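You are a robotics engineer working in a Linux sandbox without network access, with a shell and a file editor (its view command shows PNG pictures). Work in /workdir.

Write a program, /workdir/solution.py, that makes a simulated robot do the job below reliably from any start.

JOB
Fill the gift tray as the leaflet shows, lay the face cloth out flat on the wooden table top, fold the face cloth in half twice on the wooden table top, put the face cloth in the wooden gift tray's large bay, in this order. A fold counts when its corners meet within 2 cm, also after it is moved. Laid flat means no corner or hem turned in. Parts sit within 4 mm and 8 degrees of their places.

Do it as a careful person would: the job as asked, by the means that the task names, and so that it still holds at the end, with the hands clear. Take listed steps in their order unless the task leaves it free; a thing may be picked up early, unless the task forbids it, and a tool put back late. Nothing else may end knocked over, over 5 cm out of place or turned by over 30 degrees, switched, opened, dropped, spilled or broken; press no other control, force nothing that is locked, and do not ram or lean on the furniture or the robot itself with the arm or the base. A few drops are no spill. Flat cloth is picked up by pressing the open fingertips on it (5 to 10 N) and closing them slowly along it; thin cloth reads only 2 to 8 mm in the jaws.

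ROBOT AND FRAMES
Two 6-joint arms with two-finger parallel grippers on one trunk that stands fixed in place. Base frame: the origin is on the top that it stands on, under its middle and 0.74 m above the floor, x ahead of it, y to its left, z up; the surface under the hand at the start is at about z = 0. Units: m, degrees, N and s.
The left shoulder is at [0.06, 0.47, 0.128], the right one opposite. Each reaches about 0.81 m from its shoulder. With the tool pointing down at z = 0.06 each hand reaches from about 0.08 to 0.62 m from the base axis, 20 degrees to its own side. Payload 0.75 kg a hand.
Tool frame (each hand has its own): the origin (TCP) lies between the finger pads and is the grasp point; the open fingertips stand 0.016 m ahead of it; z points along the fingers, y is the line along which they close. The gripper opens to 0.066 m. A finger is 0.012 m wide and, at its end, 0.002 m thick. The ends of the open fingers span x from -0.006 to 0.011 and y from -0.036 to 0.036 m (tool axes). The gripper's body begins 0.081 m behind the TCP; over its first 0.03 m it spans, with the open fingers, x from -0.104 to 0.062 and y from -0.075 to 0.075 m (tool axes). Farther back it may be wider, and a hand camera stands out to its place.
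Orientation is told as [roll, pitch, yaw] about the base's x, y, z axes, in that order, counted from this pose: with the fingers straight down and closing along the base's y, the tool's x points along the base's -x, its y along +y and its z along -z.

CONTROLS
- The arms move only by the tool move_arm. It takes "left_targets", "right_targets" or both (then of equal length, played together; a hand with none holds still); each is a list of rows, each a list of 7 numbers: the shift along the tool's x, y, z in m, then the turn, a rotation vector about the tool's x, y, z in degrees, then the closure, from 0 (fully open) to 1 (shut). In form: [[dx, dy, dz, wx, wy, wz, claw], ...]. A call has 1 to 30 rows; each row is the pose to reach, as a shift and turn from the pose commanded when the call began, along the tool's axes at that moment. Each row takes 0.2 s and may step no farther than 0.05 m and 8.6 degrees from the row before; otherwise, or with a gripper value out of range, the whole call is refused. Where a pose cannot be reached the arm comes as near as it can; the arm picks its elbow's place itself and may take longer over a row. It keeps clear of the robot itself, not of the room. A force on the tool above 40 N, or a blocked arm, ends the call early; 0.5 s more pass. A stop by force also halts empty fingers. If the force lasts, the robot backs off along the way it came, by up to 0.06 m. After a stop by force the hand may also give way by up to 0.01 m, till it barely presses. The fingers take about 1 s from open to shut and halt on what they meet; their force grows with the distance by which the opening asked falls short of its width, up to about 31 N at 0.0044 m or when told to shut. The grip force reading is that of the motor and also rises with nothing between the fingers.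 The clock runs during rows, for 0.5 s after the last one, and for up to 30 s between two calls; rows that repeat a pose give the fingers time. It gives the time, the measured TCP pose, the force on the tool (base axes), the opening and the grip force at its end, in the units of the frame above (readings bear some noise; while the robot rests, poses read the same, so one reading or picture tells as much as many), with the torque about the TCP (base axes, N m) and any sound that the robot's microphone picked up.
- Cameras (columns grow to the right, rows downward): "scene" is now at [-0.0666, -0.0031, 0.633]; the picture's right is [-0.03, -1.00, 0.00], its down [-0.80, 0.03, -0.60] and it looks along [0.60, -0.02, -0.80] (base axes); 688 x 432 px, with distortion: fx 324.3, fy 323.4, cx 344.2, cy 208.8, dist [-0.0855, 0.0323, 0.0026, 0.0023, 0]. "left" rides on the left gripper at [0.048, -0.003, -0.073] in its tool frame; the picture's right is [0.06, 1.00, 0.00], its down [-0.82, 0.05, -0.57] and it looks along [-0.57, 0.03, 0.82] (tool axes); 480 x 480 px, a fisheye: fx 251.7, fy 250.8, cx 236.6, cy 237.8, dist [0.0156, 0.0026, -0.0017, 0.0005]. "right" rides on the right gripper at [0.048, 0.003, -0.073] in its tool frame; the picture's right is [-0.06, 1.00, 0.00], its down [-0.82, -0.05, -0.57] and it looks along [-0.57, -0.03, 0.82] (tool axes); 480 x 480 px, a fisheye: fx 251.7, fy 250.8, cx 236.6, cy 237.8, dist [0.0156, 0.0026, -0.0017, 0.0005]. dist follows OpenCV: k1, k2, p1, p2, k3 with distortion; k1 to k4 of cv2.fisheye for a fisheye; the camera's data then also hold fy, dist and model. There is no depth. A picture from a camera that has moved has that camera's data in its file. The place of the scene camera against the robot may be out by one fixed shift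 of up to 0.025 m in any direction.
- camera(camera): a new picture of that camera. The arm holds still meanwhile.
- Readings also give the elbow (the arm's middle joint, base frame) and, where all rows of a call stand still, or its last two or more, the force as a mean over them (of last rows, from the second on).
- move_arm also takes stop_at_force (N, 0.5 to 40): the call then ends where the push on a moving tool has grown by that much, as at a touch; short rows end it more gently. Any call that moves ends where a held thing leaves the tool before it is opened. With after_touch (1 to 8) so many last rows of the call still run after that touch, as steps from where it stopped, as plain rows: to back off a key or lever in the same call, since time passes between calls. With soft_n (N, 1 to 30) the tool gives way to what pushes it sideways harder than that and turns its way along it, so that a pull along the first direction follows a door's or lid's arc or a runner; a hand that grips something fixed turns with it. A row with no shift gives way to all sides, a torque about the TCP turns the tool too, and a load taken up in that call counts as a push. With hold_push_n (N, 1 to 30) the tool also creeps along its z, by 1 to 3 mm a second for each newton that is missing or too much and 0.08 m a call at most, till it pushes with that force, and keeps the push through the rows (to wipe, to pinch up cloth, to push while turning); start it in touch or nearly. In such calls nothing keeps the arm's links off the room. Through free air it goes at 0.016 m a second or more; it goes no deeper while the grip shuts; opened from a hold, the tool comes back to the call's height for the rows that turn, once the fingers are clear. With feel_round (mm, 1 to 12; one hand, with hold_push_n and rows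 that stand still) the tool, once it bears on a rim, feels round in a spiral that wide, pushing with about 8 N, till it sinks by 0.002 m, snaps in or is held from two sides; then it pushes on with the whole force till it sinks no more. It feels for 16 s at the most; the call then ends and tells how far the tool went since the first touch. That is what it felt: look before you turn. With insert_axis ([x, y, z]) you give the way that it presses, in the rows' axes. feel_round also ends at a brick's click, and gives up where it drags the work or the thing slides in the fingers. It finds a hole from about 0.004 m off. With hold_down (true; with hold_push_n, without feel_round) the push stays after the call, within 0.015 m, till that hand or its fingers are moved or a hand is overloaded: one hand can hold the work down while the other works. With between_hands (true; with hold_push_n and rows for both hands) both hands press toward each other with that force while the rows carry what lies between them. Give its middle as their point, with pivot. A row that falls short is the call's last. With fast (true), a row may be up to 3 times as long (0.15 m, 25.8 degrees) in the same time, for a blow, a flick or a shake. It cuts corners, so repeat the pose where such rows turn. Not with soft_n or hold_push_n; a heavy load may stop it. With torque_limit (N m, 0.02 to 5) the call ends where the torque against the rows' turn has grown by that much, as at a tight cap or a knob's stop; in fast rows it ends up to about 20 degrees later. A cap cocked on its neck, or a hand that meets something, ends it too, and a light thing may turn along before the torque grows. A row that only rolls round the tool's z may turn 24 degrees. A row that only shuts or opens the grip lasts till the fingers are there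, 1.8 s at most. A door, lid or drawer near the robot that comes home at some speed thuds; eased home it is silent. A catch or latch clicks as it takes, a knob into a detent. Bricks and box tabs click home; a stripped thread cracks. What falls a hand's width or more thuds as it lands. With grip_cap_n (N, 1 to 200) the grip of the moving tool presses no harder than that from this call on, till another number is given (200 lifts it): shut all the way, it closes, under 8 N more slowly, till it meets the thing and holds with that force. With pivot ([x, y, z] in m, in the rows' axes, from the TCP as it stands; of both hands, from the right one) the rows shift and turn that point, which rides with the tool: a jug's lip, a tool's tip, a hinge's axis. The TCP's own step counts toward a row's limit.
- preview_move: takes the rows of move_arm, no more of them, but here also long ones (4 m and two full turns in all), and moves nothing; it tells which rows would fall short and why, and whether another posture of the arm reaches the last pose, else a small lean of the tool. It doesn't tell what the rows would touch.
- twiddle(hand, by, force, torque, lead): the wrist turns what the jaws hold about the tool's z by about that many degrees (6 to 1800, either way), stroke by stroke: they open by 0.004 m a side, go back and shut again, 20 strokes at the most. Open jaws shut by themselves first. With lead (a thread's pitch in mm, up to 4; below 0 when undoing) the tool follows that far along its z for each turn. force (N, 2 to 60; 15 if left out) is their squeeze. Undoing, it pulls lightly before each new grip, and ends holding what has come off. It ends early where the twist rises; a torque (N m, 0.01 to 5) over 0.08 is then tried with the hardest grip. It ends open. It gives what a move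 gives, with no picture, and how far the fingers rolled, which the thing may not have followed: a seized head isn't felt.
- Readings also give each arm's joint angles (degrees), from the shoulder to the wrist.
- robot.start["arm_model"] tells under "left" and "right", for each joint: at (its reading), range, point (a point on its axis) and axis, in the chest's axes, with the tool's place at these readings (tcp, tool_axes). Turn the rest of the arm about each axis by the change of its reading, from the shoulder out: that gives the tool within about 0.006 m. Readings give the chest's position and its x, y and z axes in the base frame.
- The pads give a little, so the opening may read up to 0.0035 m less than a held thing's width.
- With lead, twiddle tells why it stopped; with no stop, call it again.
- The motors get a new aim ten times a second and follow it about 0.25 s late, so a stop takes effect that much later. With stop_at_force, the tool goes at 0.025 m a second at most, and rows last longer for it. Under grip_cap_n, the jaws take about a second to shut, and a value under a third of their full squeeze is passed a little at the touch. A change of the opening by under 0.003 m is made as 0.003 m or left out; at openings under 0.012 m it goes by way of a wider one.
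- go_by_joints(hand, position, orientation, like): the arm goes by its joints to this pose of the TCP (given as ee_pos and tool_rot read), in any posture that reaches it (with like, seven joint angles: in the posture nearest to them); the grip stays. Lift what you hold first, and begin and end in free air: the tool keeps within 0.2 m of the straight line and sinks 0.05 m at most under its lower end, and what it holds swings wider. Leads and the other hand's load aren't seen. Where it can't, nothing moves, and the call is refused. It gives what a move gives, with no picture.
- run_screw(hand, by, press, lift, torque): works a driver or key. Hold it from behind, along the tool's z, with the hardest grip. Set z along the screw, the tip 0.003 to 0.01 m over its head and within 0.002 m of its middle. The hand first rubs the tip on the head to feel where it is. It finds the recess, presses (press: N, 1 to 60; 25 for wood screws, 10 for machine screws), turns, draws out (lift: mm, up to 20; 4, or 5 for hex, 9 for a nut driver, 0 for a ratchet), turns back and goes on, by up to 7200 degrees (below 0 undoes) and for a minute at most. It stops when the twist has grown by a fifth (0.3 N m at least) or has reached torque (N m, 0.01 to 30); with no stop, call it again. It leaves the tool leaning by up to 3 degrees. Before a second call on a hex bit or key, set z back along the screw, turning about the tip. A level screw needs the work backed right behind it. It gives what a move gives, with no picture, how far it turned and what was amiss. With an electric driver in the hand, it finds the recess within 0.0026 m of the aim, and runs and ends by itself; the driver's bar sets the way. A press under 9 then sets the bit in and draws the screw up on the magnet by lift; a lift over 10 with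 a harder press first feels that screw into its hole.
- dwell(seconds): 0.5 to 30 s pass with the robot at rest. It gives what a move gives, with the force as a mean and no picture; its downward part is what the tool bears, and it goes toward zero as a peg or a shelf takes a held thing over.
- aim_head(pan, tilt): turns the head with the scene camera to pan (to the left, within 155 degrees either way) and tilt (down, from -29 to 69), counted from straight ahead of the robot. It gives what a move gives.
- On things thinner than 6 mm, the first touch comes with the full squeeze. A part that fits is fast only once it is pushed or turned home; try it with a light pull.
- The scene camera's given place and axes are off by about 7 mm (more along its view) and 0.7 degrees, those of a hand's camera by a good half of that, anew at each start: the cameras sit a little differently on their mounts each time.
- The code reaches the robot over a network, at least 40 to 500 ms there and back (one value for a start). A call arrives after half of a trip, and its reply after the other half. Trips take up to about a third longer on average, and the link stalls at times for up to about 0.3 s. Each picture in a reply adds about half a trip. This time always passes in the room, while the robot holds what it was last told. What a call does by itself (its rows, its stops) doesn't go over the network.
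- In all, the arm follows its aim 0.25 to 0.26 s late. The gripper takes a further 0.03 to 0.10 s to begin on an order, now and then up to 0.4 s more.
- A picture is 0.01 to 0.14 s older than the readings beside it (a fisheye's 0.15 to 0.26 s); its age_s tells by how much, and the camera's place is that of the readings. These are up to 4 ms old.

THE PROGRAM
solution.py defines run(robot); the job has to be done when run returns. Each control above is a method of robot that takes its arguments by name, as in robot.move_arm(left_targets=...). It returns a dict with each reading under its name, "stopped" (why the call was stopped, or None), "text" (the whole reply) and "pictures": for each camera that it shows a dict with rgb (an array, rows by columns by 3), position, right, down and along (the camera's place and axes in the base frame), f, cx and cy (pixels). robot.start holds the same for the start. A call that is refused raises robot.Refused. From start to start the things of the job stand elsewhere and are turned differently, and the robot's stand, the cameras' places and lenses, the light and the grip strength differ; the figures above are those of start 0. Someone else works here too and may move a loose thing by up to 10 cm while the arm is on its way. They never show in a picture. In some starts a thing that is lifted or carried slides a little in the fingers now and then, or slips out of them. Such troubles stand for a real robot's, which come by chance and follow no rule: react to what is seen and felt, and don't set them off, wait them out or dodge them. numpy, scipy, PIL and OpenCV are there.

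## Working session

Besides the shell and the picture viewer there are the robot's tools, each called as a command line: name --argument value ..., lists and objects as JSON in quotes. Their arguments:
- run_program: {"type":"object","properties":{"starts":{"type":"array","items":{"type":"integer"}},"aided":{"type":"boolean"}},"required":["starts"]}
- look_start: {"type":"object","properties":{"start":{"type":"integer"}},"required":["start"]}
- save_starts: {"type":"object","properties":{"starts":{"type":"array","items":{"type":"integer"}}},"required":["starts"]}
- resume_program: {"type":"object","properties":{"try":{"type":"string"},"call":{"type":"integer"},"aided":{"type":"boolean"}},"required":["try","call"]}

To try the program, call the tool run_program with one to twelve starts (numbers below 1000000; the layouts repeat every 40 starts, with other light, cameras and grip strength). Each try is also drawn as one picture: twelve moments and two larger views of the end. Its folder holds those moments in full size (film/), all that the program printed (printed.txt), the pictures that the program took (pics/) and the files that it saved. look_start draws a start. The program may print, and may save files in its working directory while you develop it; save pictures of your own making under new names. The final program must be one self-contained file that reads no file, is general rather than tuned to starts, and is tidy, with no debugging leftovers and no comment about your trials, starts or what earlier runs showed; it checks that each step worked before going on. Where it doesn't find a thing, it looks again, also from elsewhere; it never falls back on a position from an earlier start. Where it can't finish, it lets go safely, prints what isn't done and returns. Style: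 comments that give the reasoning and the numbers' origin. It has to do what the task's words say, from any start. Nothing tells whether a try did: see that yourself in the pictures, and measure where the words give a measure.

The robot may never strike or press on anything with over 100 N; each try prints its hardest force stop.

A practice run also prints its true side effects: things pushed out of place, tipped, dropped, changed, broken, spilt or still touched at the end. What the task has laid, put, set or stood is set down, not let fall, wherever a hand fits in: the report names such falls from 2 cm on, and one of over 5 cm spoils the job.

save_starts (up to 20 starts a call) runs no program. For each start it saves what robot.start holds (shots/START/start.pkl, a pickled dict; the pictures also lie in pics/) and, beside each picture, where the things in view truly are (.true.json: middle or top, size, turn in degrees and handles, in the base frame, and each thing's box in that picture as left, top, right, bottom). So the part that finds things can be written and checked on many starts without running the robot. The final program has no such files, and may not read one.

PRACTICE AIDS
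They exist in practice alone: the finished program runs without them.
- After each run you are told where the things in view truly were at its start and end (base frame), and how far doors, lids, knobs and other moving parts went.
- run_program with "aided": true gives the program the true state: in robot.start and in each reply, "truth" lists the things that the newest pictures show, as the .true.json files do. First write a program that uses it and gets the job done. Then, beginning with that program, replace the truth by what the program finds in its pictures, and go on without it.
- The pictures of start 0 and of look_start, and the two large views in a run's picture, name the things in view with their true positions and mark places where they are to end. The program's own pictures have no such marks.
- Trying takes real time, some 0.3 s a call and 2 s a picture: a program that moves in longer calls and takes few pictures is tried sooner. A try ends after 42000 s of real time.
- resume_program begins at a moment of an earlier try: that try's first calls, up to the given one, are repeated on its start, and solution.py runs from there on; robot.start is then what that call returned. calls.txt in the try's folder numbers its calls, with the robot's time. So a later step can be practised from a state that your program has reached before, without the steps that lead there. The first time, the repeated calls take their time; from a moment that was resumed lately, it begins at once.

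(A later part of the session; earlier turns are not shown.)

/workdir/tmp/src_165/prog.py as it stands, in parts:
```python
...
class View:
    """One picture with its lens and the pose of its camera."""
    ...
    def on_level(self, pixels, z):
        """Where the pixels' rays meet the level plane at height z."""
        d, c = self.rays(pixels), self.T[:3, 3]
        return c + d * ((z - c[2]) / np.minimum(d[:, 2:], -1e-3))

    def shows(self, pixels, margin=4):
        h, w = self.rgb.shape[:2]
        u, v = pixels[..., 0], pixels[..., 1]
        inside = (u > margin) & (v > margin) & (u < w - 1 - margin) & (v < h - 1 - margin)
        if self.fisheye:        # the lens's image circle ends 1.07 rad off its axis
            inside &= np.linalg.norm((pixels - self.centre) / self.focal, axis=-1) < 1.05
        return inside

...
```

```bash
cd /workdir; python3 -c "
from PIL import Image
ims=[Image.open(f'runs/165_start227/k035_cal{i}.jpg') for i in (0,1,6,7,8)]
print([i.size for i in ims])
W=Image.new('RGB',(1920,1280))
W.paste(ims[0].resize((1019,640)),(0,0)); W.paste(ims[1].resize((640,640)),(1100,0))
for k in range(3): W.paste(ims[2+k].resize((640,640)),(640*k,640))
W.save('tmp/m.png')"; cat src/b_fit.py
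```

```text
[(1376, 864), (960, 960), (960, 960), (960, 960), (960, 960)]
from a_geom import *
# ----------------------------------------------------------------------------
# Fitting solid models to a picture.  A model's edges are projected, the colour
# step that each should show is predicted by casting a ray on either side of
# it, and the pose is moved till the predicted steps lie on the seen ones.
# ----------------------------------------------------------------------------
WOOD = vec(185, 146, 100)       # the table top; every picture is balanced to this colour
HAZE = 10                       # added before taking a hue, so that the noise of near-black has none
MIDDLE_HEIGHTS = 0.008, 0.082   # of a fallen part, on the bare table or on top of the soap, with 5 mm of margin
SIDE_SHADE = 0.62               # upright faces get about this share of the light on level ones


class Solid:
    """A convex block between two level outlines (counter-clockwise), maybe with holes."""

    def __init__(self, foot, z0, z1, colour, top=None, holes=()):
        top = foot if top is None else top
        self.low = np.column_stack([foot, np.full(len(foot), z0)])
        self.high = np.column_stack([top, np.full(len(top), z1)])
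        sides = unit(np.cross(np.roll(self.low, -1, 0) - self.low, self.high - self.low))
        self.normals = np.vstack([sides, UP, -UP])
        self.levels = np.r_[np.sum(sides * self.low, 1), z1, -z0]
        self.colour, self.holes = vec(*colour), holes

    def span(self, origin, dirs):
        """Where rays enter and leave the block, and the faces there."""
        slope = dirs @ self.normals.T
        t = (self.levels - self.normals @ origin) / np.where(np.abs(slope) < 1e-9, 1e-9, slope)
        t_in, t_out = np.where(slope < 0, t, -9), np.where(slope >= 0, t, 9)
        return t_in.max(1), t_out.min(1), t_in.argmax(1), t_out.argmin(1)

    def hit(self, origin, dirs):
        """Range to the block along each ray (inf for a miss) and the upward part of the face hit."""
        t_in, t_out, face, _ = self.span(origin, dirs)
        up = self.normals[face, 2]
        for hole in self.holes:
            h_in, h_out, _, h_face = hole.span(origin, dirs)
            through = (h_in < t_in + 1e-6) & (h_out > t_in)
            t_in, up = np.where(through, h_out, t_in), np.where(through, -hole.normals[h_face, 2], up)
        return np.where((t_in < t_out - 1e-6) & (t_in > 0), t_in, np.inf), up

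    def gaps(self, points):
        """About how far each point is outside the block; its holes are open at the top."""
        gaps = (points @ self.normals.T - self.levels).max(1)
        for hole in self.holes:
            gaps = np.maximum(gaps, -np.delete(points @ hole.normals.T - hole.levels, -2, 1).max(1))
        return gaps

    def edges(self):
        pairs = [(ring, np.roll(ring, -1, 0)) for ring in (self.low, self.high)] + [(self.low, self.high)]
        own = np.concatenate([np.stack(pair, 1) for pair in pairs])
        return np.concatenate([own] + [hole.edges() for hole in self.holes])


def rectangle(x0, x1, y0, y1):
    return vec([x0, y0], [x1, y0], [x1, y1], [x0, y1])


def centred(size_x, size_y, x=0.0, y=0.0):
    return rectangle(x - size_x / 2, x + size_x / 2, y - size_y / 2, y + size_y / 2)


def circle(radius, x=0.0, y=0.0):
    return np.array([radius * toward(a) + (x, y) for a in range(0, 360, 10)])


class Model:
    """Solids in one frame, with points spread along their edges.

    It is recognised by the patch of colour that passes the test `own`; that patch lies
    within `radius` of the point `pivot`.
    """

    def __init__(self, solids, spacing=0.003, own=None, pivot=(0, 0, 0), radius=0.1):
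        self.solids, self.own, self.pivot, self.radius = solids, own, vec(*pivot), radius
        points, tangents = [], []
        for a, b in np.concatenate([s.edges() for s in solids]):
            n = max(1, round(np.linalg.norm(b - a) / spacing))
            points.append(a + (np.arange(n)[:, None] + 0.5) / n * (b - a))
            tangents.append(np.tile(unit(b - a), (n, 1)))
        self.points, self.tangents = np.concatenate(points), np.concatenate(tangents)


def balance(view):
    """Scales the picture's channels so that the table has its standard colour."""
    h, w = view.rgb.shape[:2]
    pixels = np.mgrid[8:w:8, 8:h:8].reshape(2, -1).T
    pixels = pixels[view.shows(pixels)]
    spots = view.on_level(pixels, 0.0)
    colours = view.rgb[pixels[:, 1], pixels[:, 0]] + 1
    red, blue = np.log(colours[:, 0] / colours[:, 1]), np.log(colours[:, 2] / colours[:, 1])
    wood = (spots[:, 0] < 0.8) & (red > 0.1) & (red < 0.4) & (blue < -0.22) & (colours[:, 1] > 60)
    if wood.sum() > 40:
        view.rgb = view.rgb * (WOOD / np.median(colours[wood], 0)).astype(np.float32)
    return view


def render(view, scene, pixels):
    """Expected colour (zero where unknown) and range at the pixels for a scene of (model, pose) pairs."""
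    dirs = view.rays(pixels)
    ranges, colours = np.full(len(dirs), np.inf), np.zeros((len(dirs), 3))
    for model, T in scene:
        origin, local = (view.T[:3, 3] - T[:3, 3]) @ T[:3, :3], dirs @ T[:3, :3]
        for solid in model.solids:
            t, up = solid.hit(origin, local)
            nearer = t < ranges - 1e-5
            ranges[nearer] = t[nearer]
            colours[nearer] = solid.colour * np.where(up[nearer, None] > 0.9, 1.0, SIDE_SHADE)
    return colours, ranges


def looks(rgb):
    """Hue and a little of the brightness: shadows change the latter, so it counts less."""
    return np.concatenate([unit(rgb + HAZE), 0.12 * np.log(rgb.sum(-1, keepdims=True) + 3 * HAZE)], -1)


def visible_edges(view, scene):
    """The edge points of the scene's first model that should show as a clean step.

    Gives them with their pixels, normals in the picture, and the looks of both sides;
    the first side is always a known surface, the second is nan if it is not.
    """
    model, T = scene[0]
    points = apply(T, model.points)
    pixels = view.project(points)
    along = view.project(points + 0.001 * model.tangents @ T[:3, :3].T) - pixels
    distance = np.linalg.norm(points - view.T[:3, 3], axis=1)
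    # Edges that point nearly at the camera have no clear direction in the picture.
    keep = view.shows(pixels, 6) & (np.linalg.norm(along, axis=1) * distance > 0.0003 * view.focal[0])
    points, pixels, distance = model.points[keep], pixels[keep], distance[keep]
    normal = unit(along[keep])[:, ::-1] * (1, -1)
    colours, ranges = render(view, scene, np.concatenate([pixels + k * normal for k in (-0.1, 0.1, -1.5, 1.5)]))
    sides, ranges = looks(colours).reshape(4, -1, 4), ranges.reshape(4, -1)
    step, beyond = sides[1] - sides[0], np.abs(sides[:2] - sides[2:]).max(0)
    # No second step may lie within the blur's width; beside a step in hue, one in shade does no harm.
    in_hue = np.linalg.norm(step[:, :3], axis=1) > 0.05
    alone = (beyond[:, :3].max(1) < 0.025) & (in_hue | (beyond[:, 3] < 0.01))
    keep = (np.abs(ranges[:2].min(0) - distance) < 0.0015) & (np.linalg.norm(step, axis=1) > 0.03) & alone
    sides = np.where(colours.reshape(4, -1, 3)[:2].any(-1, keepdims=True), sides[:2], np.nan)
    flip = np.isnan(sides[0, :, :1])
    normal, sides = np.where(flip, -normal, normal), np.where(flip, sides[::-1], sides)
    return points[keep], pixels[keep], normal[keep], sides[0, keep], sides[1, keep]


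def find_edges(view, scene, reach):
    """Looks up to `reach` pixels across each visible edge point for the step that it should make.

    Gives the model's points, their normals, the pixels found (nan for none) and weights.
    """
    points, pixels, normal, first, second = visible_edges(view, scene)
    if not len(points):
        return points, normal, pixels, np.zeros(0)
    ks = np.arange(-reach - 2.5, reach + 2.6, 0.5)
    line = pixels[:, None] + ks[:, None] * normal[:, None]
    along = normal[:, None, ::-1] * (1, -1)
    profile = np.mean([view.sample(line + k * along) for k in (-1.5, 0, 1.5)], 0)
    # Steps are peaks of the colour's change, its grey part turned down.
    change = profile[:, 6:-2] - profile[:, 2:-6]
    change = np.linalg.norm(change - 0.6 * change.mean(-1, keepdims=True), axis=-1)
    peak = (change[:, 1:-1] >= change[:, :-2]) & (change[:, 1:-1] > change[:, 2:])
    ks, seen = ks[5:-5], looks(profile)
    before, after, first, second = seen[:, 1:-9], seen[:, 9:-1], first[:, None], second[:, None]
    # Of several steps the best is the one that goes the expected way between the expected colours.
    # Against an unknown background any step away from the thing's own colour will do.
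    off_before = np.linalg.norm(before - first, axis=-1)
    known = np.sum((after - before) * (second - first), -1) / np.sum((second - first) ** 2, -1)
    unknown = (np.linalg.norm(after - first, axis=-1) - off_before) / 0.1
    off_after = np.linalg.norm(after - second, axis=-1)
    score = np.clip(np.where(np.isnan(known), unknown, known), 0, 1) * peak * np.exp(
        -((off_before + np.where(np.isnan(known), off_before, off_after)) / 0.3) ** 2 - 0.5 * (ks / (reach + 1)) ** 2)
    best, rows = score.argmax(1), np.arange(len(score))
    a, b, c = (change[rows, best + k] for k in range(3))
    found = pixels + (ks[best] + 0.25 * (a - c) / np.minimum(a - 2 * b + c, -1e-6))[:, None] * normal
    found[score[rows, best] < 0.15] = np.nan
    return points, normal, found, np.minimum(b / 25, 1) * np.sqrt(score[rows, best])


def fit(views, arrange, spread, reaches, start=0.0):
    """Finds the parameters x for which arrange(x), a (camera pose, scene) for each view, matches the pictures.

    The edges of each scene's first entry are used, sought within each of `reaches` in turn.
    x is drawn toward zero with the standard deviations `spread`.  Gives x, and for each
    view the share and number of the visible edge points that are met within a pixel.
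    """
    spread = np.asarray(spread, float)
    z = start / spread
    for reach in reaches:
        edges = []
        for view, (camera, scene) in zip(views, arrange(z * spread)):
            view.T = camera
            edges.append(find_edges(view, scene, reach))
        # Neighbouring points err alike, so no picture counts for more than 150 of them.
        weight = np.concatenate([w * np.sqrt(150 / max(len(w), 150)) for _, _, _, w in edges])

        def gaps(z):
            return [np.sum((view.project(apply(scene[0][1], points), camera) - found) * normal, 1)
                    for view, (camera, scene), (points, normal, found, _) in zip(views, arrange(z * spread), edges)]

        def residuals(z):       # Cauchy's loss: a wrong edge far off pulls little
            g, scale = np.nan_to_num(np.concatenate(gaps(z))), reach / 4
            return np.r_[weight * np.sign(g) * scale * np.sqrt(np.log1p((g / scale) ** 2)), 0.5 * z]

        z = least_squares(residuals, z, method='lm', max_nfev=10 * (len(z) + 1)).x
    for view, (camera, _) in zip(views, arrange(z * spread)):
        view.T = camera
    met = [np.abs(np.nan_to_num(g, nan=9)) < 1 for g in gaps(z)]
    return z * spread, [(m.sum() / max(len(m), 1), int(m.sum())) for m in met]


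def fit_pose(view, model, T, rest, shift, tilt, spin, reaches=(8, 5, 3, 2)):
    """The model's pose near T, with the share and number of its edge points that are met.

    shift (m), tilt and spin (degrees) say how far off T may be; `rest` is the rest of the scene.
    """
    camera, pivot, back = view.T, pose(model.pivot), pose(-model.pivot)

    def placed(x):
        return nudged(T @ pivot, x) @ back

    x, [met] = fit([view], lambda x: [(camera, [(model, placed(x))] + rest)],
                   [*np.broadcast_to(shift, 3), tilt, tilt, spin], reaches)
    return (placed(x), *met)


def match(view, model, poses, rest, reach):
    """Coarse search: draws the model in each pose and slides the patch of its own colour
    `reach` pixels around.  The poses share one pivot.  Gives them slid home, the best first."""
    pivot = apply(poses[0], model.pivot)
    middle = view.project(pivot)
    half = model.radius * view.focal[0] / np.linalg.norm(pivot - view.T[:3, 3])
    cell = max(1.0, half / 24)

    def grid(cells):
        return middle + cell * np.stack(np.meshgrid(*[np.arange(-cells, cells + 1)] * 2), -1)

    n, m = int(half / cell), int(reach / cell) + 1

    def drawn(scene, cells):
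        colours, _ = render(view, scene, grid(cells).reshape(-1, 2))
        return model.own(*tints(colours)).reshape(2 * cells + 1, -1).astype(np.float32)

    seen = view.sample(grid(n + m), cv2.GaussianBlur(view.mask(model.own).astype(np.float32), (0, 0), 0.4 * cell))
    seen *= 1 - cv2.dilate(drawn(rest, n + m), np.ones((3, 3)))     # known things of a like colour
    results = []
    for T in poses:
        patch = cv2.GaussianBlur(drawn([(model, T)], n), (0, 0), 0.6)
        _, score, _, place = cv2.minMaxLoc(cv2.matchTemplate(seen, patch - 0.3 * cv2.dilate(
            patch, np.ones((7, 7))), cv2.TM_CCORR))
        moved = view.on_level(middle + cell * (vec(*place) - m), pivot[2])[0]
        results.append((-score / np.sqrt(patch.sum() + 1), pose(moved - pivot) @ T))
    return [T for _, T in sorted(results, key=lambda r: r[0])]


def blobs(view, mask, z, smallest, largest):
    """The outlines (n x 2, on the level z) of the mask's patches within an area range, largest first."""
    mask = cv2.morphologyEx(cv2.morphologyEx(mask, cv2.MORPH_CLOSE, np.ones((3, 3))), cv2.MORPH_OPEN, np.ones((3, 3)))
    found = []
    for contour in cv2.findContours(mask, cv2.RETR_EXTERNAL, cv2.CHAIN_APPROX_NONE)[0]:
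        if len(contour) > 12:
            outline = view.on_level(contour[:, 0], z)[:, :2].astype(np.float32)
            if smallest < cv2.contourArea(outline) < largest:
                found.append(outline)
    return sorted(found, key=cv2.contourArea, reverse=True)


class Skin:
    """A block's surface as points 5 mm apart, each with the colour test that it should pass.

    Matching these to several pictures is coarser than fitting edges, but needs no first guess
    of the attitude, so it finds a thing that has tumbled.  Points count from the block's middle.
    """

    def __init__(self, solid, tests, is_second=lambda x, y, z: x != x, shiny=False):
        self.middle = (solid.low.mean(0) + solid.high.mean(0)) / 2
        grid = 0.005 * (np.mgrid[-10:10, -10:10, -10:10].reshape(3, -1).T + 0.5)
        heights = (grid + self.middle) @ solid.normals.T - solid.levels
        shell = np.abs(heights.max(1)) < 0.0025
        self.normals = solid.normals[heights.argmax(1)][shell]
        self.points = grid[shell] - heights.max(1)[shell, None] * self.normals
        self.tests, self.kinds, self.shiny = tests, is_second(*self.points.T).astype(int), shiny

    def evidence(self, view, scene):
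        """Half-size maps: for each test +1 where it passes, -1 where it fails and 0 where that tells
        nothing (in the dark, or on a known thing of that colour); last the range to the known scene."""
        pixels = np.mgrid[:view.rgb.shape[1]:2, :view.rgb.shape[0]:2].T
        colours, ranges = render(view, scene, pixels.reshape(-1, 2))
        lit = view.shows(pixels) & (view.rgb[::2, ::2].max(-1) > 45)
        layers = []
        for test in self.tests:
            known = test(*tints(colours)).reshape(lit.shape).astype(np.uint8)
            layer = np.where(view.mask(test)[::2, ::2], 1.0 - cv2.dilate(known, np.ones((3, 3))), -1.0 * lit)
            layers.append(cv2.GaussianBlur(layer, (0, 0), 0.7))
        return np.dstack(layers + [np.minimum(ranges, 9).reshape(lit.shape)]).astype(np.float32)

    def patches(self, view, scene):
        """Where over the table the view shows patches of the block's colours and of about its size."""
        own = cv2.resize(self.evidence(view, scene)[..., :-1].max(-1), view.rgb.shape[1::-1]) > 0.2
        return [patch.mean(0) for patch in blobs(view, own.astype(np.uint8), np.mean(MIDDLE_HEIGHTS), 0.0002, 0.014)]

    def score(self, views, maps, places, turns):
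        """For each pose, the sum of the evidence over the points that show, and the sum's upper limit."""
        R = turns.as_matrix().transpose(0, 2, 1)
        points, normals = self.points @ R + places[:, None], self.normals @ R
        total, limit = 0, 1e-9
        for view, image in zip(views, maps):
            sight = points - view.T[:3, 3]
            distance = np.linalg.norm(sight, axis=-1)
            facing = -np.sum(sight * normals, -1) / distance
            seen = view.sample(view.project(points) / 2, image)
            weight = np.maximum(facing, 0) * (distance < seen[..., -1] + 0.003) * (distance.mean() / distance) ** 2
            if self.shiny:      # bare metal looks grey only where it mirrors the room, not the table
                weight *= (self.kinds > 0) | (sight[..., 2] / distance + 2 * facing * normals[..., 2] > 0.15)
            total += np.sum(weight * seen[:, np.arange(len(self.kinds)), self.kinds], 1)
            limit += weight.sum(1)
        return total, limit

    def locate(self, views, scenes, xy):
        """The best pose near the first view's ray to a patch at xy, and how well it agrees (-1 to 1).

        Of many random poses the better ones climb on, each by the best of twelve shrinking random steps.
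        """
        maps = [self.evidence(view, scene) for view, scene in zip(views, scenes)]
        random, around = np.random.RandomState(0), at(xy, np.mean(MIDDLE_HEIGHTS))
        ray = around - views[0].T[:3, 3]
        places = around + 0.033 * random.uniform(-1, 1, (3000, 3)) @ vec([1, 0, 0], [0, 1, 0], ray / ray[2])
        turns = Rotation.from_quat(random.normal(size=(3000, 4)))
        for k, count in enumerate(np.geomspace(80, 4, 28).astype(int)):
            places[:, 2] = np.clip(places[:, 2], *MIDDLE_HEIGHTS)       # the leaflet's pictures are higher up
            total, limit = self.score(views, maps, places, turns)
            best = total.reshape(-1, 12).argmax(1) + np.arange(0, len(total), 12)
            best = np.repeat(best[np.argsort(-total[best])[:count]], 12)
            step = random.normal(0, 0.89 ** k, (len(best), 6))
            step[::12] = 0
            places, turns = places[best] + 0.008 * step[:, :3], Rotation.from_rotvec(0.35 * step[:, 3:]) * turns[best]
        T = pose(places[0], turns[0].as_matrix())
        flipped = T @ pose(np.zeros(3), turn([180, 0, 0]))
        T = max(T, flipped, key=lambda T: sum(self.print_shown(*pair, T) for pair in zip(views, scenes)))
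        return T @ pose(-self.middle), total[best[0]] / max(limit[best[0]], 0.3 * len(self.points))

    def print_shown(self, view, scene, T):
        """How well a close view shows the middle of the top face; negative if that is plain.

        Print or slats make the brightness vary by a tenth or more within 3 mm, a plain face by a fiftieth.
        """
        patch = 0.001 * np.mgrid[-12:13, -9:10].T
        points = apply(T, np.insert(patch, 2, self.points[:, 2].max(), -1))
        pixels, sight = view.project(points), points.mean((0, 1)) - view.T[:3, 3]
        clear = np.mean(render(view, scene, pixels.reshape(-1, 2))[1] > np.linalg.norm(sight))
        light = np.log(view.sample(pixels)[..., 1] + HAZE)
        contrast = np.std(cv2.GaussianBlur(light, (0, 0), 0.6) - cv2.GaussianBlur(light, (0, 0), 3))
        if view.fisheye and -unit(sight) @ T[:3, 2] > 0.15: log('    print %.3f facing %.2f clear %.2f' % (contrast, -unit(sight) @ T[:3, 2], clear))  #dbg
        return view.fisheye * max(-unit(sight) @ T[:3, 2] - 0.15, 0) * clear ** 4 * np.clip(contrast / 0.035 - 1, -1, 1)
```

View /workdir/tmp/m.png

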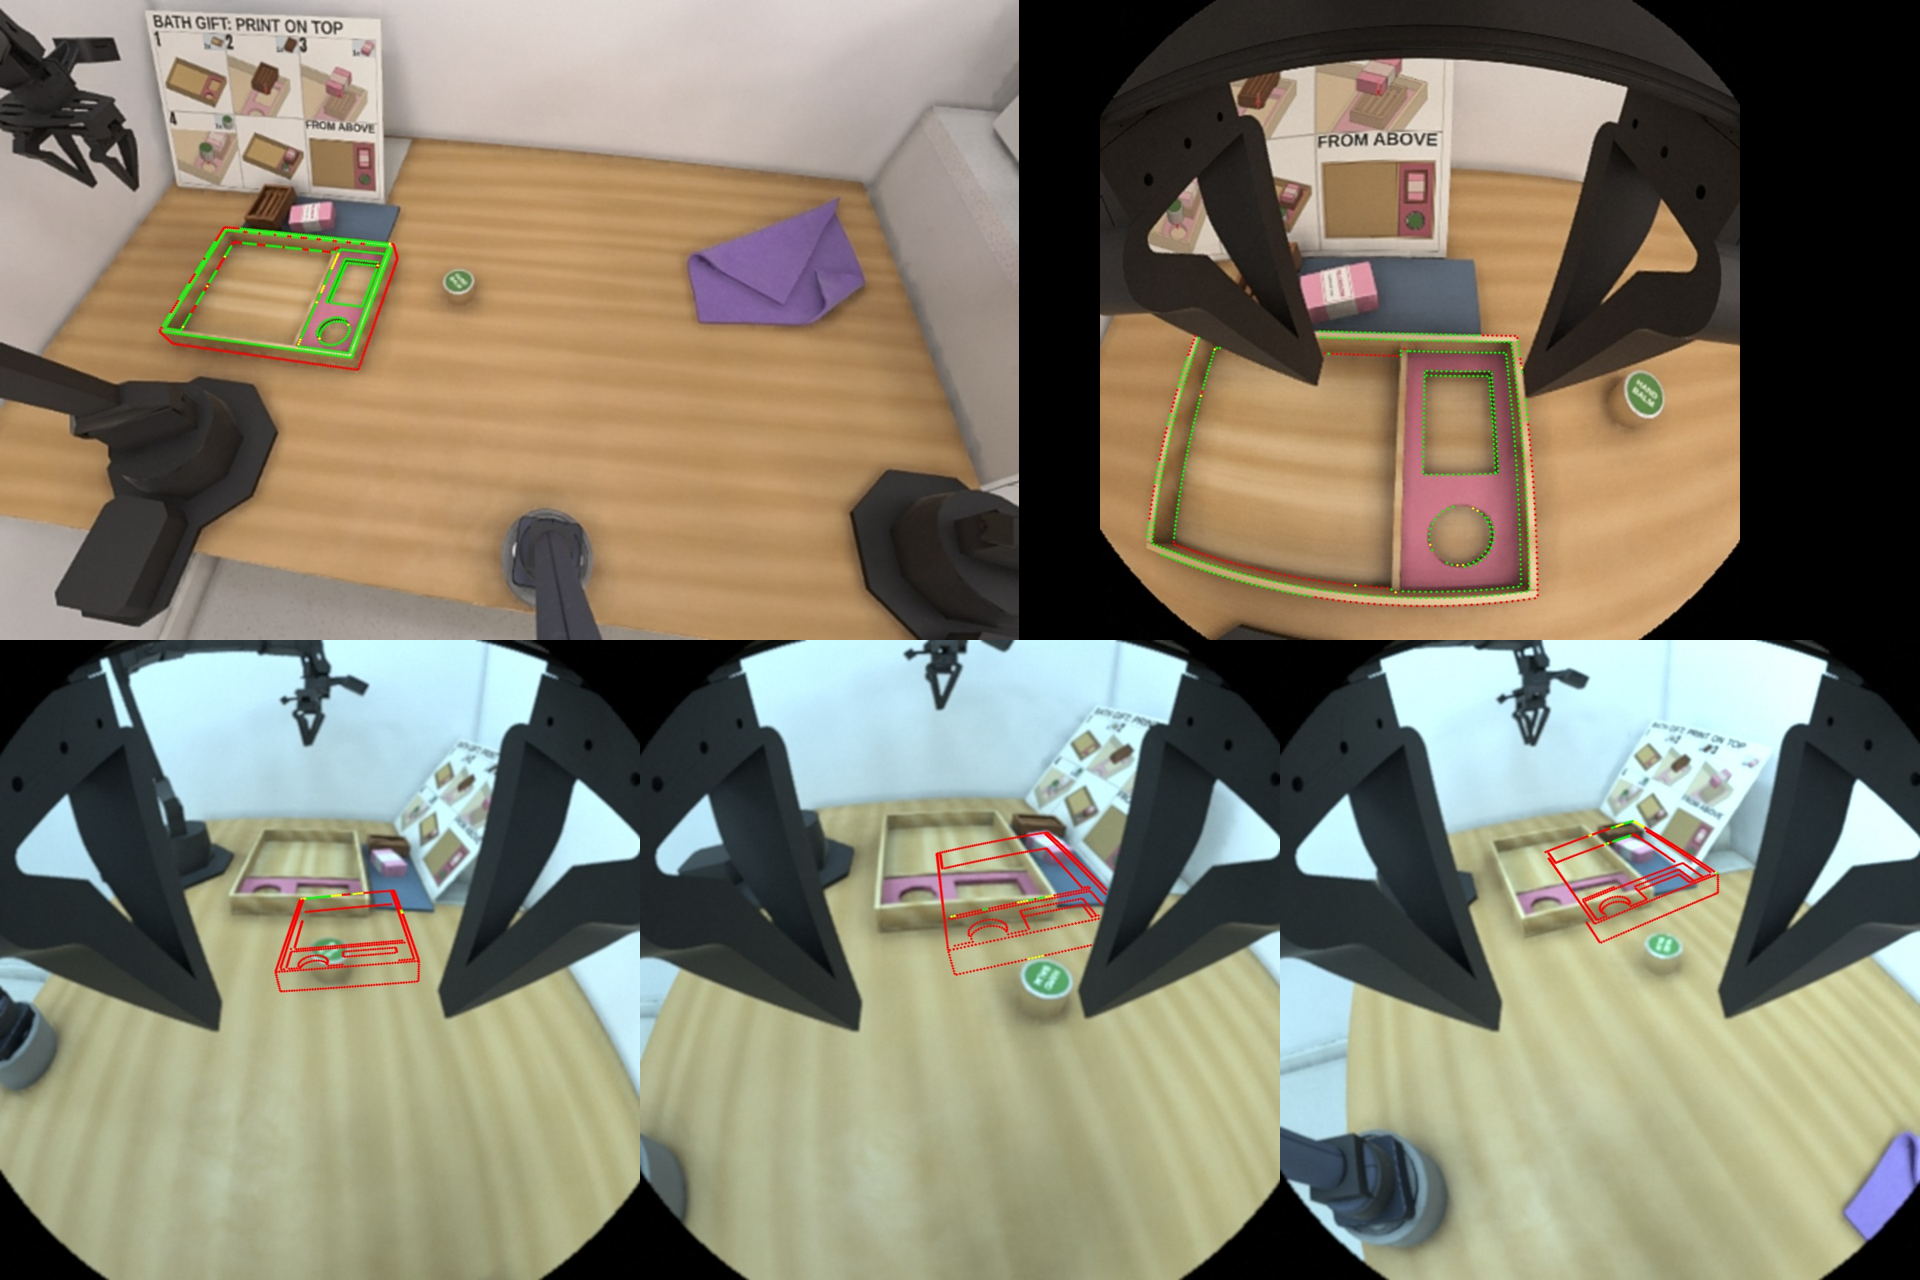

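```bash
cd /workdir; cat src/a_geom.py | sed -n 90,173p; cat src/c_things.py; cat src/dbgtools.py | sed -n 1,108p; ls runs/165_start227/pics | head -20
```

```text
    """The d for which nudged(T0, d) is T."""
    return np.r_[T[:3, 3] - T0[:3, 3], rotvec_of(T[:3, :3] @ T0[:3, :3].T)]


def tool_axes(rpy):
    return Rotation.from_euler('xyz', rpy, degrees=True).as_matrix() @ FINGERS_DOWN


def down(yaw, lean=0.0, lean_heading=0.0):
    """Tool axes with the fingers down, their tips swung by `lean` toward a heading."""
    return turn(lean * at(toward(lean_heading - 90), 0)) @ tool_axes([0, 0, yaw])


# ----------------------------------------------------------------------------
# Pictures
# ----------------------------------------------------------------------------
def tints(rgb):
    """Redness and blueness (logs of the ratios to green, blind to shade) and the light."""
    rgb = rgb + 4
    return np.log(rgb[..., 0] / rgb[..., 1]), np.log(rgb[..., 2] / rgb[..., 1]), rgb.max(-1)


class View:
    """One picture with its lens and the pose of its camera."""

    def __init__(self, picture):
        self.rgb = np.asarray(picture['rgb'], np.float32)
        axes = np.column_stack([picture['right'], picture['down'], picture['along']])
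        self.told = pose(picture['position'], Rotation.from_matrix(axes).as_matrix())
        self.T = self.told.copy()
        self.focal = vec(picture['f'], picture.get('fy', picture['f']))
        self.centre = vec(picture['cx'], picture['cy'])
        self.K = np.array([[self.focal[0], 0, self.centre[0]],
                           [0, self.focal[1], self.centre[1]], [0, 0, 1]])
        self.fisheye = 'fish' in str(picture.get('model'))
        self.dist = vec(*picture.get('dist', [0] * 5))
        self.fingers = []       # those of the hand that carries the camera, as part of a scene

    def project(self, points, T=None):
        """Pixels of base-frame points (far outside the picture if behind the lens)."""
        T = self.T if T is None else T
        c = (points - T[:3, 3]) @ T[:3, :3]
        xy, z = c[..., :2], c[..., 2:]
        if self.fisheye:
            r = np.maximum(np.linalg.norm(xy, axis=-1, keepdims=True), 1e-9)
            a = np.minimum(np.arctan2(r, z), 1.5)
            m = xy / r * a * np.polyval([*self.dist[3::-1], 1], a * a)
        else:
            k1, k2, p1, p2, k3 = self.dist
            xy = np.clip(xy / np.maximum(z, 1e-6), -1.6, 1.6)
            x, y = xy[..., :1], xy[..., 1:]
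            r2 = x * x + y * y
            m = xy * np.polyval([k3, k2, k1, 1], r2) + np.concatenate(
                [2 * p1 * x * y + p2 * (r2 + 2 * x * x), p1 * (r2 + 2 * y * y) + 2 * p2 * x * y], -1)
        return m * self.focal + self.centre

    def rays(self, pixels):
        """Unit directions of pixels in the base frame."""
        pixels = np.asarray(pixels, float).reshape(-1, 1, 2)
        undistort = cv2.fisheye.undistortPoints if self.fisheye else cv2.undistortPoints
        m = undistort(pixels, self.K, self.dist)[:, 0] if len(pixels) else pixels[:, 0]
        return unit(np.column_stack([m, np.ones(len(m))])) @ self.T[:3, :3].T

    def on_level(self, pixels, z):
        """Where the pixels' rays meet the level plane at height z."""
        d, c = self.rays(pixels), self.T[:3, 3]
        return c + d * ((z - c[2]) / np.minimum(d[:, 2:], -1e-3))

    def shows(self, pixels, margin=4):
        h, w = self.rgb.shape[:2]
        u, v = pixels[..., 0], pixels[..., 1]
        inside = (u > margin) & (v > margin) & (u < w - 1 - margin) & (v < h - 1 - margin)
        if self.fisheye:        # the lens's image circle ends 1.07 rad off its axis
            inside &= np.linalg.norm((pixels - self.centre) / self.focal, axis=-1) < 1.05
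        return inside

    def sample(self, pixels, image=None):
        image = self.rgb if image is None else image
        pixels = pixels.astype(np.float32)
        return cv2.remap(image, pixels[..., 0], pixels[..., 1], cv2.INTER_LINEAR,
                         borderMode=cv2.BORDER_REPLICATE)

    def mask(self, test):
        return test(*tints(cv2.GaussianBlur(self.rgb, (0, 0), 0.8))).astype(np.uint8)
from b_fit import *
# ----------------------------------------------------------------------------
# The things of the job.  Sizes and colours (under balanced light) are those of
# the articles themselves, measured in close pictures.
# ----------------------------------------------------------------------------
PALE_WOOD, FELT_PINK = (205, 168, 112), (160, 88, 104)
BROWN, SOAP_PINK, PAPER = (128, 80, 50), (215, 135, 158), (210, 202, 195)
GREEN, SILVER, BLACK = (82, 122, 66), (175, 170, 165), (36, 33, 30)
MIRROR = (0, 0, 0)              # the tin's side shows its surroundings: no colour can be expected


def is_pink(red, blue, light):
    return (red > 0.33) & (blue > -0.08) & (blue < red - 0.1) & (light > 60)


def is_rose(red, blue, light):      # the soap, also where a sheen makes it pale
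    return (red > 0.2) & (blue > -0.12) & (blue < red - 0.05) & (light > 80)


def is_band(red, blue, light):      # the soap's paper band with its red print
    return is_rose(red, blue, light) | (red < 0.2) & (blue > -0.27) & (blue < red + 0.06) & (light > 80)


def is_brown(red, blue, light):     # redder than the table, or as pale with sheen but less yellow
    return (red > np.clip(0.02 - 0.85 * blue, 0.22, 0.37)) & (blue < -0.2) & (light > 40) & (light < 170)


def is_wood(red, blue, light):
    return (red > 0.1) & (red < 0.4) & (blue < -0.22) & (light > 75)


def is_green(red, blue, light):
    return (red < -0.1) & (blue < -0.12) & (light > 50)


def is_olive(red, blue, light):     # the green label, also when only the table's glow lights it
    return (red < 0.07) & (blue < -0.22) & (light > 35)


def is_grey(red, blue, light):
    return (red > -0.07) & (red < 0.13) & (blue > -0.2) & (blue < red + 0.08) & (light > 85)


def is_purple(red, blue, light):
    return (blue > 0.18) & (red > 0.03) & (blue > red + 0.04) & (light > 35)


# Tray frame: origin on the table under its middle, x along it toward the insert,
# y from the round pocket toward the oblong one.
FLOOR, INSERT_TOP, WALL_TOP = 0.006, 0.016, 0.036
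OBLONG_POCKET, ROUND_POCKET, LARGE_BAY = (0.100, 0.0363), (0.100, -0.056), (-0.047, 0.0)
BAY_SIZE = 0.194, 0.198
TRAY = Model([
    Solid(centred(0.300, 0.210), 0, WALL_TOP, PALE_WOOD,
          holes=[Solid(centred(0.288, 0.198), FLOOR, WALL_TOP, PALE_WOOD)]),
    Solid(rectangle(0.050, 0.056, -0.099, 0.099), FLOOR, 0.020, PALE_WOOD),
    Solid(rectangle(0.056, 0.144, -0.099, 0.099), FLOOR, INSERT_TOP, FELT_PINK,
          holes=[Solid(centred(0.058, 0.088, *OBLONG_POCKET), FLOOR, INSERT_TOP, FELT_PINK),
                 Solid(circle(0.024, *ROUND_POCKET), FLOOR, INSERT_TOP, FELT_PINK)]),
], spacing=0.004, own=is_pink, pivot=(0.100, 0, INSERT_TOP), radius=0.125)

# Part frames: origin under the middle, z out of the printed (or open) top, x across the width.
SLATS = 0.025                   # height of the dish's slats, on which the soap lies
DISH = Model([Solid(centred(0.0555, 0.085), 0.0047, 0.032, BROWN,
                    holes=[Solid(centred(0.046, 0.074), SLATS, 0.032, BROWN)])],
             own=is_brown, pivot=(0, 0, 0.028), radius=0.062)
DISH_OVERTURNED = Model([Solid(centred(0.0555, 0.085), 0, 0.0273, BROWN,
                               holes=[Solid(centred(0.046, 0.074), 0.011, 0.0273, BROWN)])]
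                        + [Solid(centred(0.054, 0.008, 0, y), 0.011, 0.032, BROWN) for y in (-0.03, 0.03)],
                        pivot=(0, 0, 0.028))
SOAP = Model([Solid(centred(0.0426, 0.0705), 0, 0.0256, SOAP_PINK),
              Solid(centred(0.043, 0.0287), 0, 0.0258, PAPER)], own=is_rose, pivot=(0, 0, 0.022), radius=0.054)
TIN = Model([Solid(circle(0.0225), 0, 0.0336, MIRROR), Solid(circle(0.0235), 0.0336, 0.0338, SILVER),
             Solid(circle(0.0201), 0.0338, 0.034, GREEN)], own=is_green, pivot=(0, 0, 0.034), radius=0.036)
SKINS = {DISH: Skin(DISH.solids[0], [is_brown]),
         SOAP: Skin(SOAP.solids[0], [is_rose, is_band], lambda x, y, z: np.abs(y) < 0.0143),
         TIN: Skin(TIN.solids[0], [is_grey, is_olive], lambda x, y, z: (z > 0.0165) & (np.hypot(x, y) < 0.02), True)}


def finger_model(width, z0, z1):
    """Both fingers between two depths in the tool frame.  They are wedges that meet at the tips."""
    def section(z, side):
        back = (0.016 - z) / 0.041
        ys = side * (width / 2 + vec(0.004 * back, 0.0017 + 0.0173 * back))
        return rectangle(-0.0019 - 0.0146 * back, 0.008 + 0.0083 * back, ys.min(), ys.max())

    return Model([Solid(section(z0, side), z0, z1, BLACK, top=section(z1, side)) for side in (1, -1)], 0.002)


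def search(view, model, areas, yaws, rest, z=0.0, tilt=0.3, rise=0.001, where=lambda xy: True):
    """Tries the model on each patch of its colour.  Gives the best pose and its share of edges met."""
    best = (None, 0.0, 0)
    patches = blobs(view, view.mask(model.own), z + model.pivot[2], *areas)
    for middle in list(filter(where, [vec(*cv2.minAreaRect(outline)[0]) for outline in patches]))[:6]:
        poses = [flat_pose(middle, z + model.pivot[2], yaw) @ pose(-model.pivot) for yaw in yaws]
        size = model.radius * view.focal[0] / np.linalg.norm(at(middle, z) - view.T[:3, 3])
        for T in match(view, model, poses, rest, 0.6 * size)[:2]:
            result = fit_pose(view, model, T, rest, (0.01, 0.01, rise), tilt, 8,
                              [r for r in (16, 10, 6) if r < size / 4] + [4, 3, 2])
            if result[1] * min(result[2], 40) > best[1] * min(best[2], 40):
                best = result
    return best[:2]
"""Development only: logging and overlays."""
import time, pickle
_f=None; _t0=time.time(); KEPT=[]; STATE={'calls':0,'time':0,'truth':{}}
def log(*a):
    global _f
    if _f is None: _f=open('log.txt','w')
    print('%3d %5.1f'%(STATE['calls'],STATE['time']),*a,file=_f,flush=True)
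def mm(v): return '['+' '.join('%.1f'%(1000*x) for x in v)+']'
def mmdeg(d): return mm(d[:3])+'('+' '.join('%.1f'%x for x in d[3:])+')'
def keep(view,scene,tag,fitted=(0,),marks=()):
    im=np.clip(view.rgb,0,255).astype(np.uint8)[:,:,::-1].copy(); k=2
    im=cv2.resize(im,None,fx=k,fy=k,interpolation=cv2.INTER_CUBIC)
    pt=lambda a:tuple(int(round(((q+.5)*k-.5)*16)) for q in a)
    for w in (fitted if scene else ()):
        P,n,f,wt=find_edges(view,[scene[w]]+scene[:w]+scene[w+1:],2); u=view.project(apply(scene[w][1],P))
        for a,b in zip(u,f):
            g=np.linalg.norm(a-b); cv2.circle(im,pt(a),20,(0,0,255) if np.isnan(g) else (0,255,0) if g<1 else (0,255,255),-1,cv2.LINE_AA,4)
    for i,P in enumerate(marks):
        for a in view.project(np.atleast_2d(P)): cv2.circle(im,pt(a),36,[(0,255,0),(0,0,255),(255,255,0),(0,255,255)][i%4],-1,cv2.LINE_AA,4)
    if view.fisheye: im=cv2.rotate(im,cv2.ROTATE_180)
    KEPT.append(tag); cv2.imwrite('k%03d_%s.jpg'%(STATE['calls'],tag.replace(' ','')),im,[1,88])
class Spy:
    def __init__(s,robot):
        s._r=robot; s.start=robot.start; s.Refused=robot.Refused; s._see(robot.start)
        s._f=None if isinstance(robot,Replay) else open('rec.pkl','wb'); s._rec('start',{},robot.start)
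    def _rec(s,n,k,r):
        if s._f: pickle.dump((n,k,dict(r)),s._f); s._f.flush()
    def _see(s,r):
        STATE['time']=r.get('time',STATE['time']); STATE['reply']=r
        for t in r.get('truth') or []: STATE['truth'][t['name']]=t
    def __getattr__(s,n):
        f=getattr(s._r,n)
        def g(**k):
            r=f(**k); STATE['calls']+=1; s._see(r); s._rec(n,k,r); return r
        return g
def checkpoint(name,*objs):
    body=objs[0]; r=body.robot; sb=body.setbacks; body.robot=None; body.setbacks=(Trouble,); pickle.dump((STATE['calls'],objs),open('cp_%s.pkl'%name,'wb')); body.robot=r; body.setbacks=sb; log('CHECKPOINT',name)
def restore(robot,path):
    n,objs=pickle.load(open('/workdir/runs/'+path,'rb')); objs[0].robot=Spy(robot); STATE['calls']=n; return objs
def truth(name):
    return STATE['truth'].get(name)
def records(run):
    import glob
    f=open(sorted(glob.glob('/workdir/runs/%s/rec.pkl'%(run if run.endswith('/') else run+'*')))[-1],'rb'); out=[]
    while True:
        try: out.append(pickle.load(f))
        except EOFError: return out
class Replay:
    Refused=KeyError
    def __init__(s,run,skip=0): s.r=records(run); s.i=skip; s.start=s.r[skip][2]
    def __getattr__(s,n):
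        def g(**k):
            s.i+=1; m,_,r=s.r[s.i]; assert m==n,(s.i,m,n); return r
        return g
def keep_outline(view,o,tag,z=0.003,marks=()):
    """the picture rectified to the table, seen from above (x up, y left)"""
    m=o.middle; n=260; k=0.001
    g=np.stack(np.meshgrid(np.arange(-n,n),np.arange(-n,n)),-1); P=np.dstack([m[0]-g[...,1]*k,m[1]-g[...,0]*k,np.full(g.shape[:2],z)])
    im=np.clip(view.sample(view.project(P)),0,255).astype(np.uint8)[:,:,::-1].copy()
    pt=lambda p:(int(round(n-(p[1]-m[1])/k)),int(round(n-(p[0]-m[0])/k)))
    for p,c in zip(o.points[::2],o.clear[::2]): cv2.circle(im,pt(p),0,(0,255,0) if c else (0,0,255),-1)
    for c in o.corners: cv2.line(im,pt(c.xy),pt(c.inside(.02)),(0,255,255),1); cv2.putText(im,'%.0f/%.1f'%(c.angle,c.rough*1000),pt(c.inside(.03)),0,.4,(255,255,255),1)
    for i,p in enumerate(marks): cv2.circle(im,pt(p),2,[(0,255,0),(0,0,255),(255,255,0),(0,255,255)][i%4],-1)
    cv2.imwrite('k%03d_%s.jpg'%(STATE['calls'],tag.replace(' ','')),im,[1,90])
def true_corners():
    t=truth('face cloth'); return None if t is None else np.array(t['own_corners'])
def note_cloth(tag,view,o):
    C=true_corners(); keep_outline(view,o,tag,marks=[] if C is None else C)
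    if C is not None:
        near=[(int(np.linalg.norm(C[:,:2]-c.xy,axis=1).argmin()),c) for c in o.corners]
        log('  see',tag,'area %.4f'%o.area,' '.join('c%d%s'%(i,mm(c.xy-C[i,:2])) for i,c in near),'| true',(C*1000).round().astype(int).tolist(),truth('face cloth').get('lies_open'))
def note_head(body,tag):
    v=body.look()
    try: note_cloth(tag,v,Outline(v))
    except Trouble: pass
def rel(tag):
    C=true_corners()
    if C is None: return
    D=max(np.linalg.norm(a[:2]-b[:2]) for a in C for b in C); t=truth('face cloth')
    log('REL',tag,((C-C[3])*1000).round().astype(int)[:3].tolist(),mm(C[3]),'max %.0f'%(D*1000),'top',t['top_z'],t.get('lies_open'))
def variant():
    import os
    return int(os.getcwd().split('start')[-1].split('/')[0]) if 'start' in os.getcwd() else 0
def final_parts():
    t=truth('wooden gift tray')
    if t is None: return
    T=flat_pose(t['centre'],0,t['yaw']); o=''
    for n,s in (('slatted soap dish',OBLONG_POCKET),('blossom bath soap',OBLONG_POCKET),('hand balm tin',ROUND_POCKET)):
        p=truth(n); d=apply(np.linalg.inv(T),np.array(p['centre']))-at(s,0); o+=' %s %s y%.0f t%.0f'%(n.split()[-1],mm(d).replace('.0',''),wrap(p['yaw']-t['yaw'],180),p['tilt'])
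    log('PARTS',o)
NAMES={'soap dish':'slatted soap dish','soap':'blossom bath soap','tin':'hand balm tin'}
def frame_off(f):
    t=truth('wooden gift tray'); return at(f.tray[:2,3]-t['centre'][:2],0)
def note_located(f,part,views,T,agreement):
    t=truth(NAMES[part.name]); c=apply(T,UP*part.height/2); ims=[]
    log('LOCATED',part.name,'%.2f'%agreement,len(views),mm(c),'tilt %.0f'%tilt_of(T),'' if t is None else '/%d err %s'%(t['tilt'],mm(c-t['centre']-frame_off(f))))
    for v in views:
        cc=v.project(c); h=0.07*v.focal[0]/np.linalg.norm(c-v.T[:3,3]); sg=-1 if v.fisheye else 1
        im=np.clip(v.sample(cc+sg*np.stack(np.meshgrid(*[np.linspace(-h,h,200)]*2),-1)),0,255).astype(np.uint8)[:,:,::-1].copy()
        P=apply(T,part.skin.points+part.skin.middle); vis=np.sum((part.skin.normals@T[:3,:3].T)*(P-v.T[:3,3]),1)<0
        for p,top in zip(v.project(P[vis]),part.skin.normals[vis,2]>0.9):
            q=((p-cc)*sg/h+1)*99.5; cv2.circle(im,(int(round(q[0])),int(round(q[1]))),0,[(255,0,0),(0,255,255)][int(top)],-1)
        ims.append(im)
    cv2.imwrite('k%03d_loc.jpg'%STATE['calls'],np.hstack(ims),[1,92])
def note_part(f,part,tag):
    if truth('wooden gift tray') is None: return
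    f.body.look(); t=truth(NAMES[part.name])
    log('   part',tag,'middle in tool',mm(apply(np.linalg.inv(f.arm.pose),t['centre']+frame_off(f))-FINGERTIP),'tilt',t['tilt'],t.get('foot_top_z'))
000_left.json
000_left.png
000_right.json
000_right.png
000_scene.json
000_scene.png
006_scene.json
006_scene.png
009_left.json
009_left.png
013_left.json
013_left.png
017_left.json
017_left.png
020_left.json
020_left.png
024_left.json
024_left.png
030_right.json
030_right.png
```

```bash
cd /workdir; grep -n "balance" src/[a-i]_*.py; sed -n '/def look/,/^    def [a-z]*(/p' src/d_arm.py; python3 - <<'E'
import numpy as np
from PIL import Image
for f,box in (('030_right',(150,330,30,120)),('009_left',(30,60,200,260)),('006_scene',(300,440,150,300))):
    a=np.array(Image.open(f'runs/165_start227/pics/{f}.png').convert('RGB'))[box[2]:box[3],box[0]:box[1]].reshape(-1,3)+1.
    r,b=np.log(a[:,0]/a[:,1]),np.log(a[:,2]/a[:,1])
    print(f,np.median(a,0),np.percentile(r,[5,50,95]).round(2),np.percentile(b,[5,50,95]).round(2))
E
ls runs | wc -l; ls runs/*/pics/000_right.png | wc -l; ls shots | wc -l; df -h /workdir | tail -1
```

```text
src/b_fit.py:7:WOOD = vec(185, 146, 100)       # the table top; every picture is balanced to this colour
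src/b_fit.py:84:def balance(view):
src/c_things.py:3:# The things of the job.  Sizes and colours (under balanced light) are those of
src/d_arm.py:286:        """A balanced picture, from a hand or else the head, with its camera's true pose."""
src/d_arm.py:297:        return balance(view)
    def look(self, arm=None):
        """A balanced picture, from a hand or else the head, with its camera's true pose."""
        if not self.at_rest and arm:        # a hand's picture is up to 0.26 s old
            self.call('dwell', seconds=0.5)
        name = arm.side if arm else 'scene'
        view = View(self.robot.camera(camera=name)['pictures'][name])
        if arm:
            view.read = view.told @ np.linalg.inv(arm.told_mount)
            view.tool = arm.true(view.read)
            view.T, view.fingers = view.tool @ arm.mount, arm.fingers(view.tool)
        elif self.scene_pose is not None:
            view.T = self.scene_pose
        return balance(view)
030_right [170. 173. 137.] [-0.04 -0.02  0.  ] [-0.27 -0.23 -0.18]
009_left [42. 34. 28.] [0.19 0.24 0.31] [-0.46 -0.25 -0.16]
006_scene [213. 164. 105.] [0.25 0.26 0.28] [-0.48 -0.44 -0.4 ]
491
293
40
/dev/vda        252G   26G   56G  32% /
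```

```bash
cd /workdir; cat > tmp/cast.py <<'E'
import sys,glob,json,os; sys.path.insert(0,'/workdir/src')
from c_things import *
from PIL import Image
def load(f):
    d=json.load(open(f[:-4]+'.json')); d['rgb']=np.array(Image.open(f).convert('RGB')); return View(d)
def table(view):
    h,w=view.rgb.shape[:2]
    px=np.mgrid[8:w:8,8:h:8].reshape(2,-1).T; px=px[view.shows(px)]
    s=view.on_level(px,0.); c=view.rgb[px[:,1],px[:,0]]+1
    ok=(s[:,0]>0.05)&(s[:,0]<0.65)&(abs(s[:,1])<0.6)&(c[:,1]>60)
    c=c[ok]; t=np.log(c[:,[0,2]]/c[:,1:2])
    if len(t)<20: return None
    n=(np.abs(t[:,None]-t[None]).max(-1)<0.05); b=n[n.sum(1).argmax()]
    return np.r_[np.median(t[b],0),np.median(c[b,1]),b.mean(),len(t)]
if __name__=='__main__':
    print(json.load(open('runs/165_start227/pics/000_right.json')).keys())
    seen={}
    for d in sorted(glob.glob('runs/*/pics/000_right.png')): seen[int(d.split('start')[1].split('/')[0].split('_')[0])]=os.path.dirname(d)
    out={}
    for s,d in sorted(seen.items()):
        for cam in ('scene','left','right'):
            if os.path.exists(f'{d}/000_{cam}.png'): out[s,cam]=table(load(f'{d}/000_{cam}.png'))
    for cam in ('scene','left','right'):
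        a=np.array([v for (s,c),v in out.items() if c==cam and v is not None]); ss=[s for (s,c),v in out.items() if c==cam and v is not None]
        print(cam,len(a)); print(np.percentile(a,[0,1,5,50,95,99,100],axis=0).round(2).T)
        print([(ss[i],a[i,:2].round(2).tolist()) for i in np.argsort(a[:,0])[[0,1,2,3,4,-3,-2,-1]]])
E
python3 tmp/cast.py
```

```text
dict_keys(['position', 'right', 'down', 'along', 'f', 'cx', 'cy', 'fy', 'dist', 'model', 'age_s'])
scene 184
[[ 1.20000e-01  1.70000e-01  1.80000e-01  2.40000e-01  2.80000e-01
   3.10000e-01  3.80000e-01]
 [-4.90000e-01 -4.50000e-01 -4.40000e-01 -3.80000e-01 -3.20000e-01
  -2.90000e-01 -2.70000e-01]
 [ 9.90000e+01  1.01830e+02  1.19300e+02  1.40000e+02  1.66920e+02
   1.74170e+02  1.76000e+02]
 [ 6.20000e-01  6.50000e-01  6.70000e-01  7.30000e-01  7.80000e-01
   8.20000e-01  8.30000e-01]
 [ 1.07000e+03  1.09360e+03  1.11675e+03  1.46150e+03  2.05080e+03
   2.20953e+03  2.22600e+03]]
[(183, [0.12, -0.31]), (49, [0.16, -0.32]), (187, [0.17, -0.27]), (153, [0.17, -0.35]), (85, [0.17, -0.34]), (6, [0.31, -0.43]), (104, [0.32, -0.49]), (101, [0.38, -0.44])]
left 184
[[ 1.40000e-01  1.60000e-01  1.80000e-01  2.30000e-01  2.70000e-01
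   2.90000e-01  3.00000e-01]
 [-4.50000e-01 -4.40000e-01 -4.20000e-01 -3.60000e-01 -3.10000e-01
  -2.90000e-01 -2.90000e-01]
 [ 1.03000e+02  1.09490e+02  1.22150e+02  1.45000e+02  1.80550e+02
   1.93340e+02  1.98000e+02]
 [ 3.90000e-01  4.30000e-01  4.80000e-01  6.10000e-01  7.40000e-01
   7.60000e-01  8.00000e-01]
 [ 3.85000e+02  9.83800e+02  1.15930e+03  1.37750e+03  1.59135e+03
   1.65997e+03  1.71700e+03]]
[(58, [0.14, -0.32]), (66, [0.15, -0.33]), (75, [0.16, -0.34]), (198, [0.16, -0.33]), (7, [0.17, -0.29]), (86, [0.29, -0.39]), (79, [0.3, -0.44]), (104, [0.3, -0.45])]
right 184
[[-1.00000e-02  1.10000e-01  1.80000e-01  2.30000e-01  2.90000e-01
   3.20000e-01  3.40000e-01]
 [-4.70000e-01 -4.50000e-01 -4.30000e-01 -3.60000e-01 -2.80000e-01
   4.70000e-01  4.70000e-01]
 [ 8.40000e+01  9.74000e+01  1.15150e+02  1.48500e+02  1.81850e+02
   2.01170e+02  2.44000e+02]
 [ 3.50000e-01  3.70000e-01  4.00000e-01  7.40000e-01  8.10000e-01
   8.40000e-01  8.70000e-01]
 [ 1.23800e+03  1.25530e+03  1.27715e+03  1.75450e+03  1.80985e+03
   1.84253e+03  1.89500e+03]]
[(227, [-0.01, -0.26]), (84, [0.04, -0.35]), (202, [0.12, -0.27]), (196, [0.16, -0.27]), (14, [0.16, -0.31]), (6, [0.32, -0.45]), (79, [0.33, -0.47]), (203, [0.34, -0.44])]
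```

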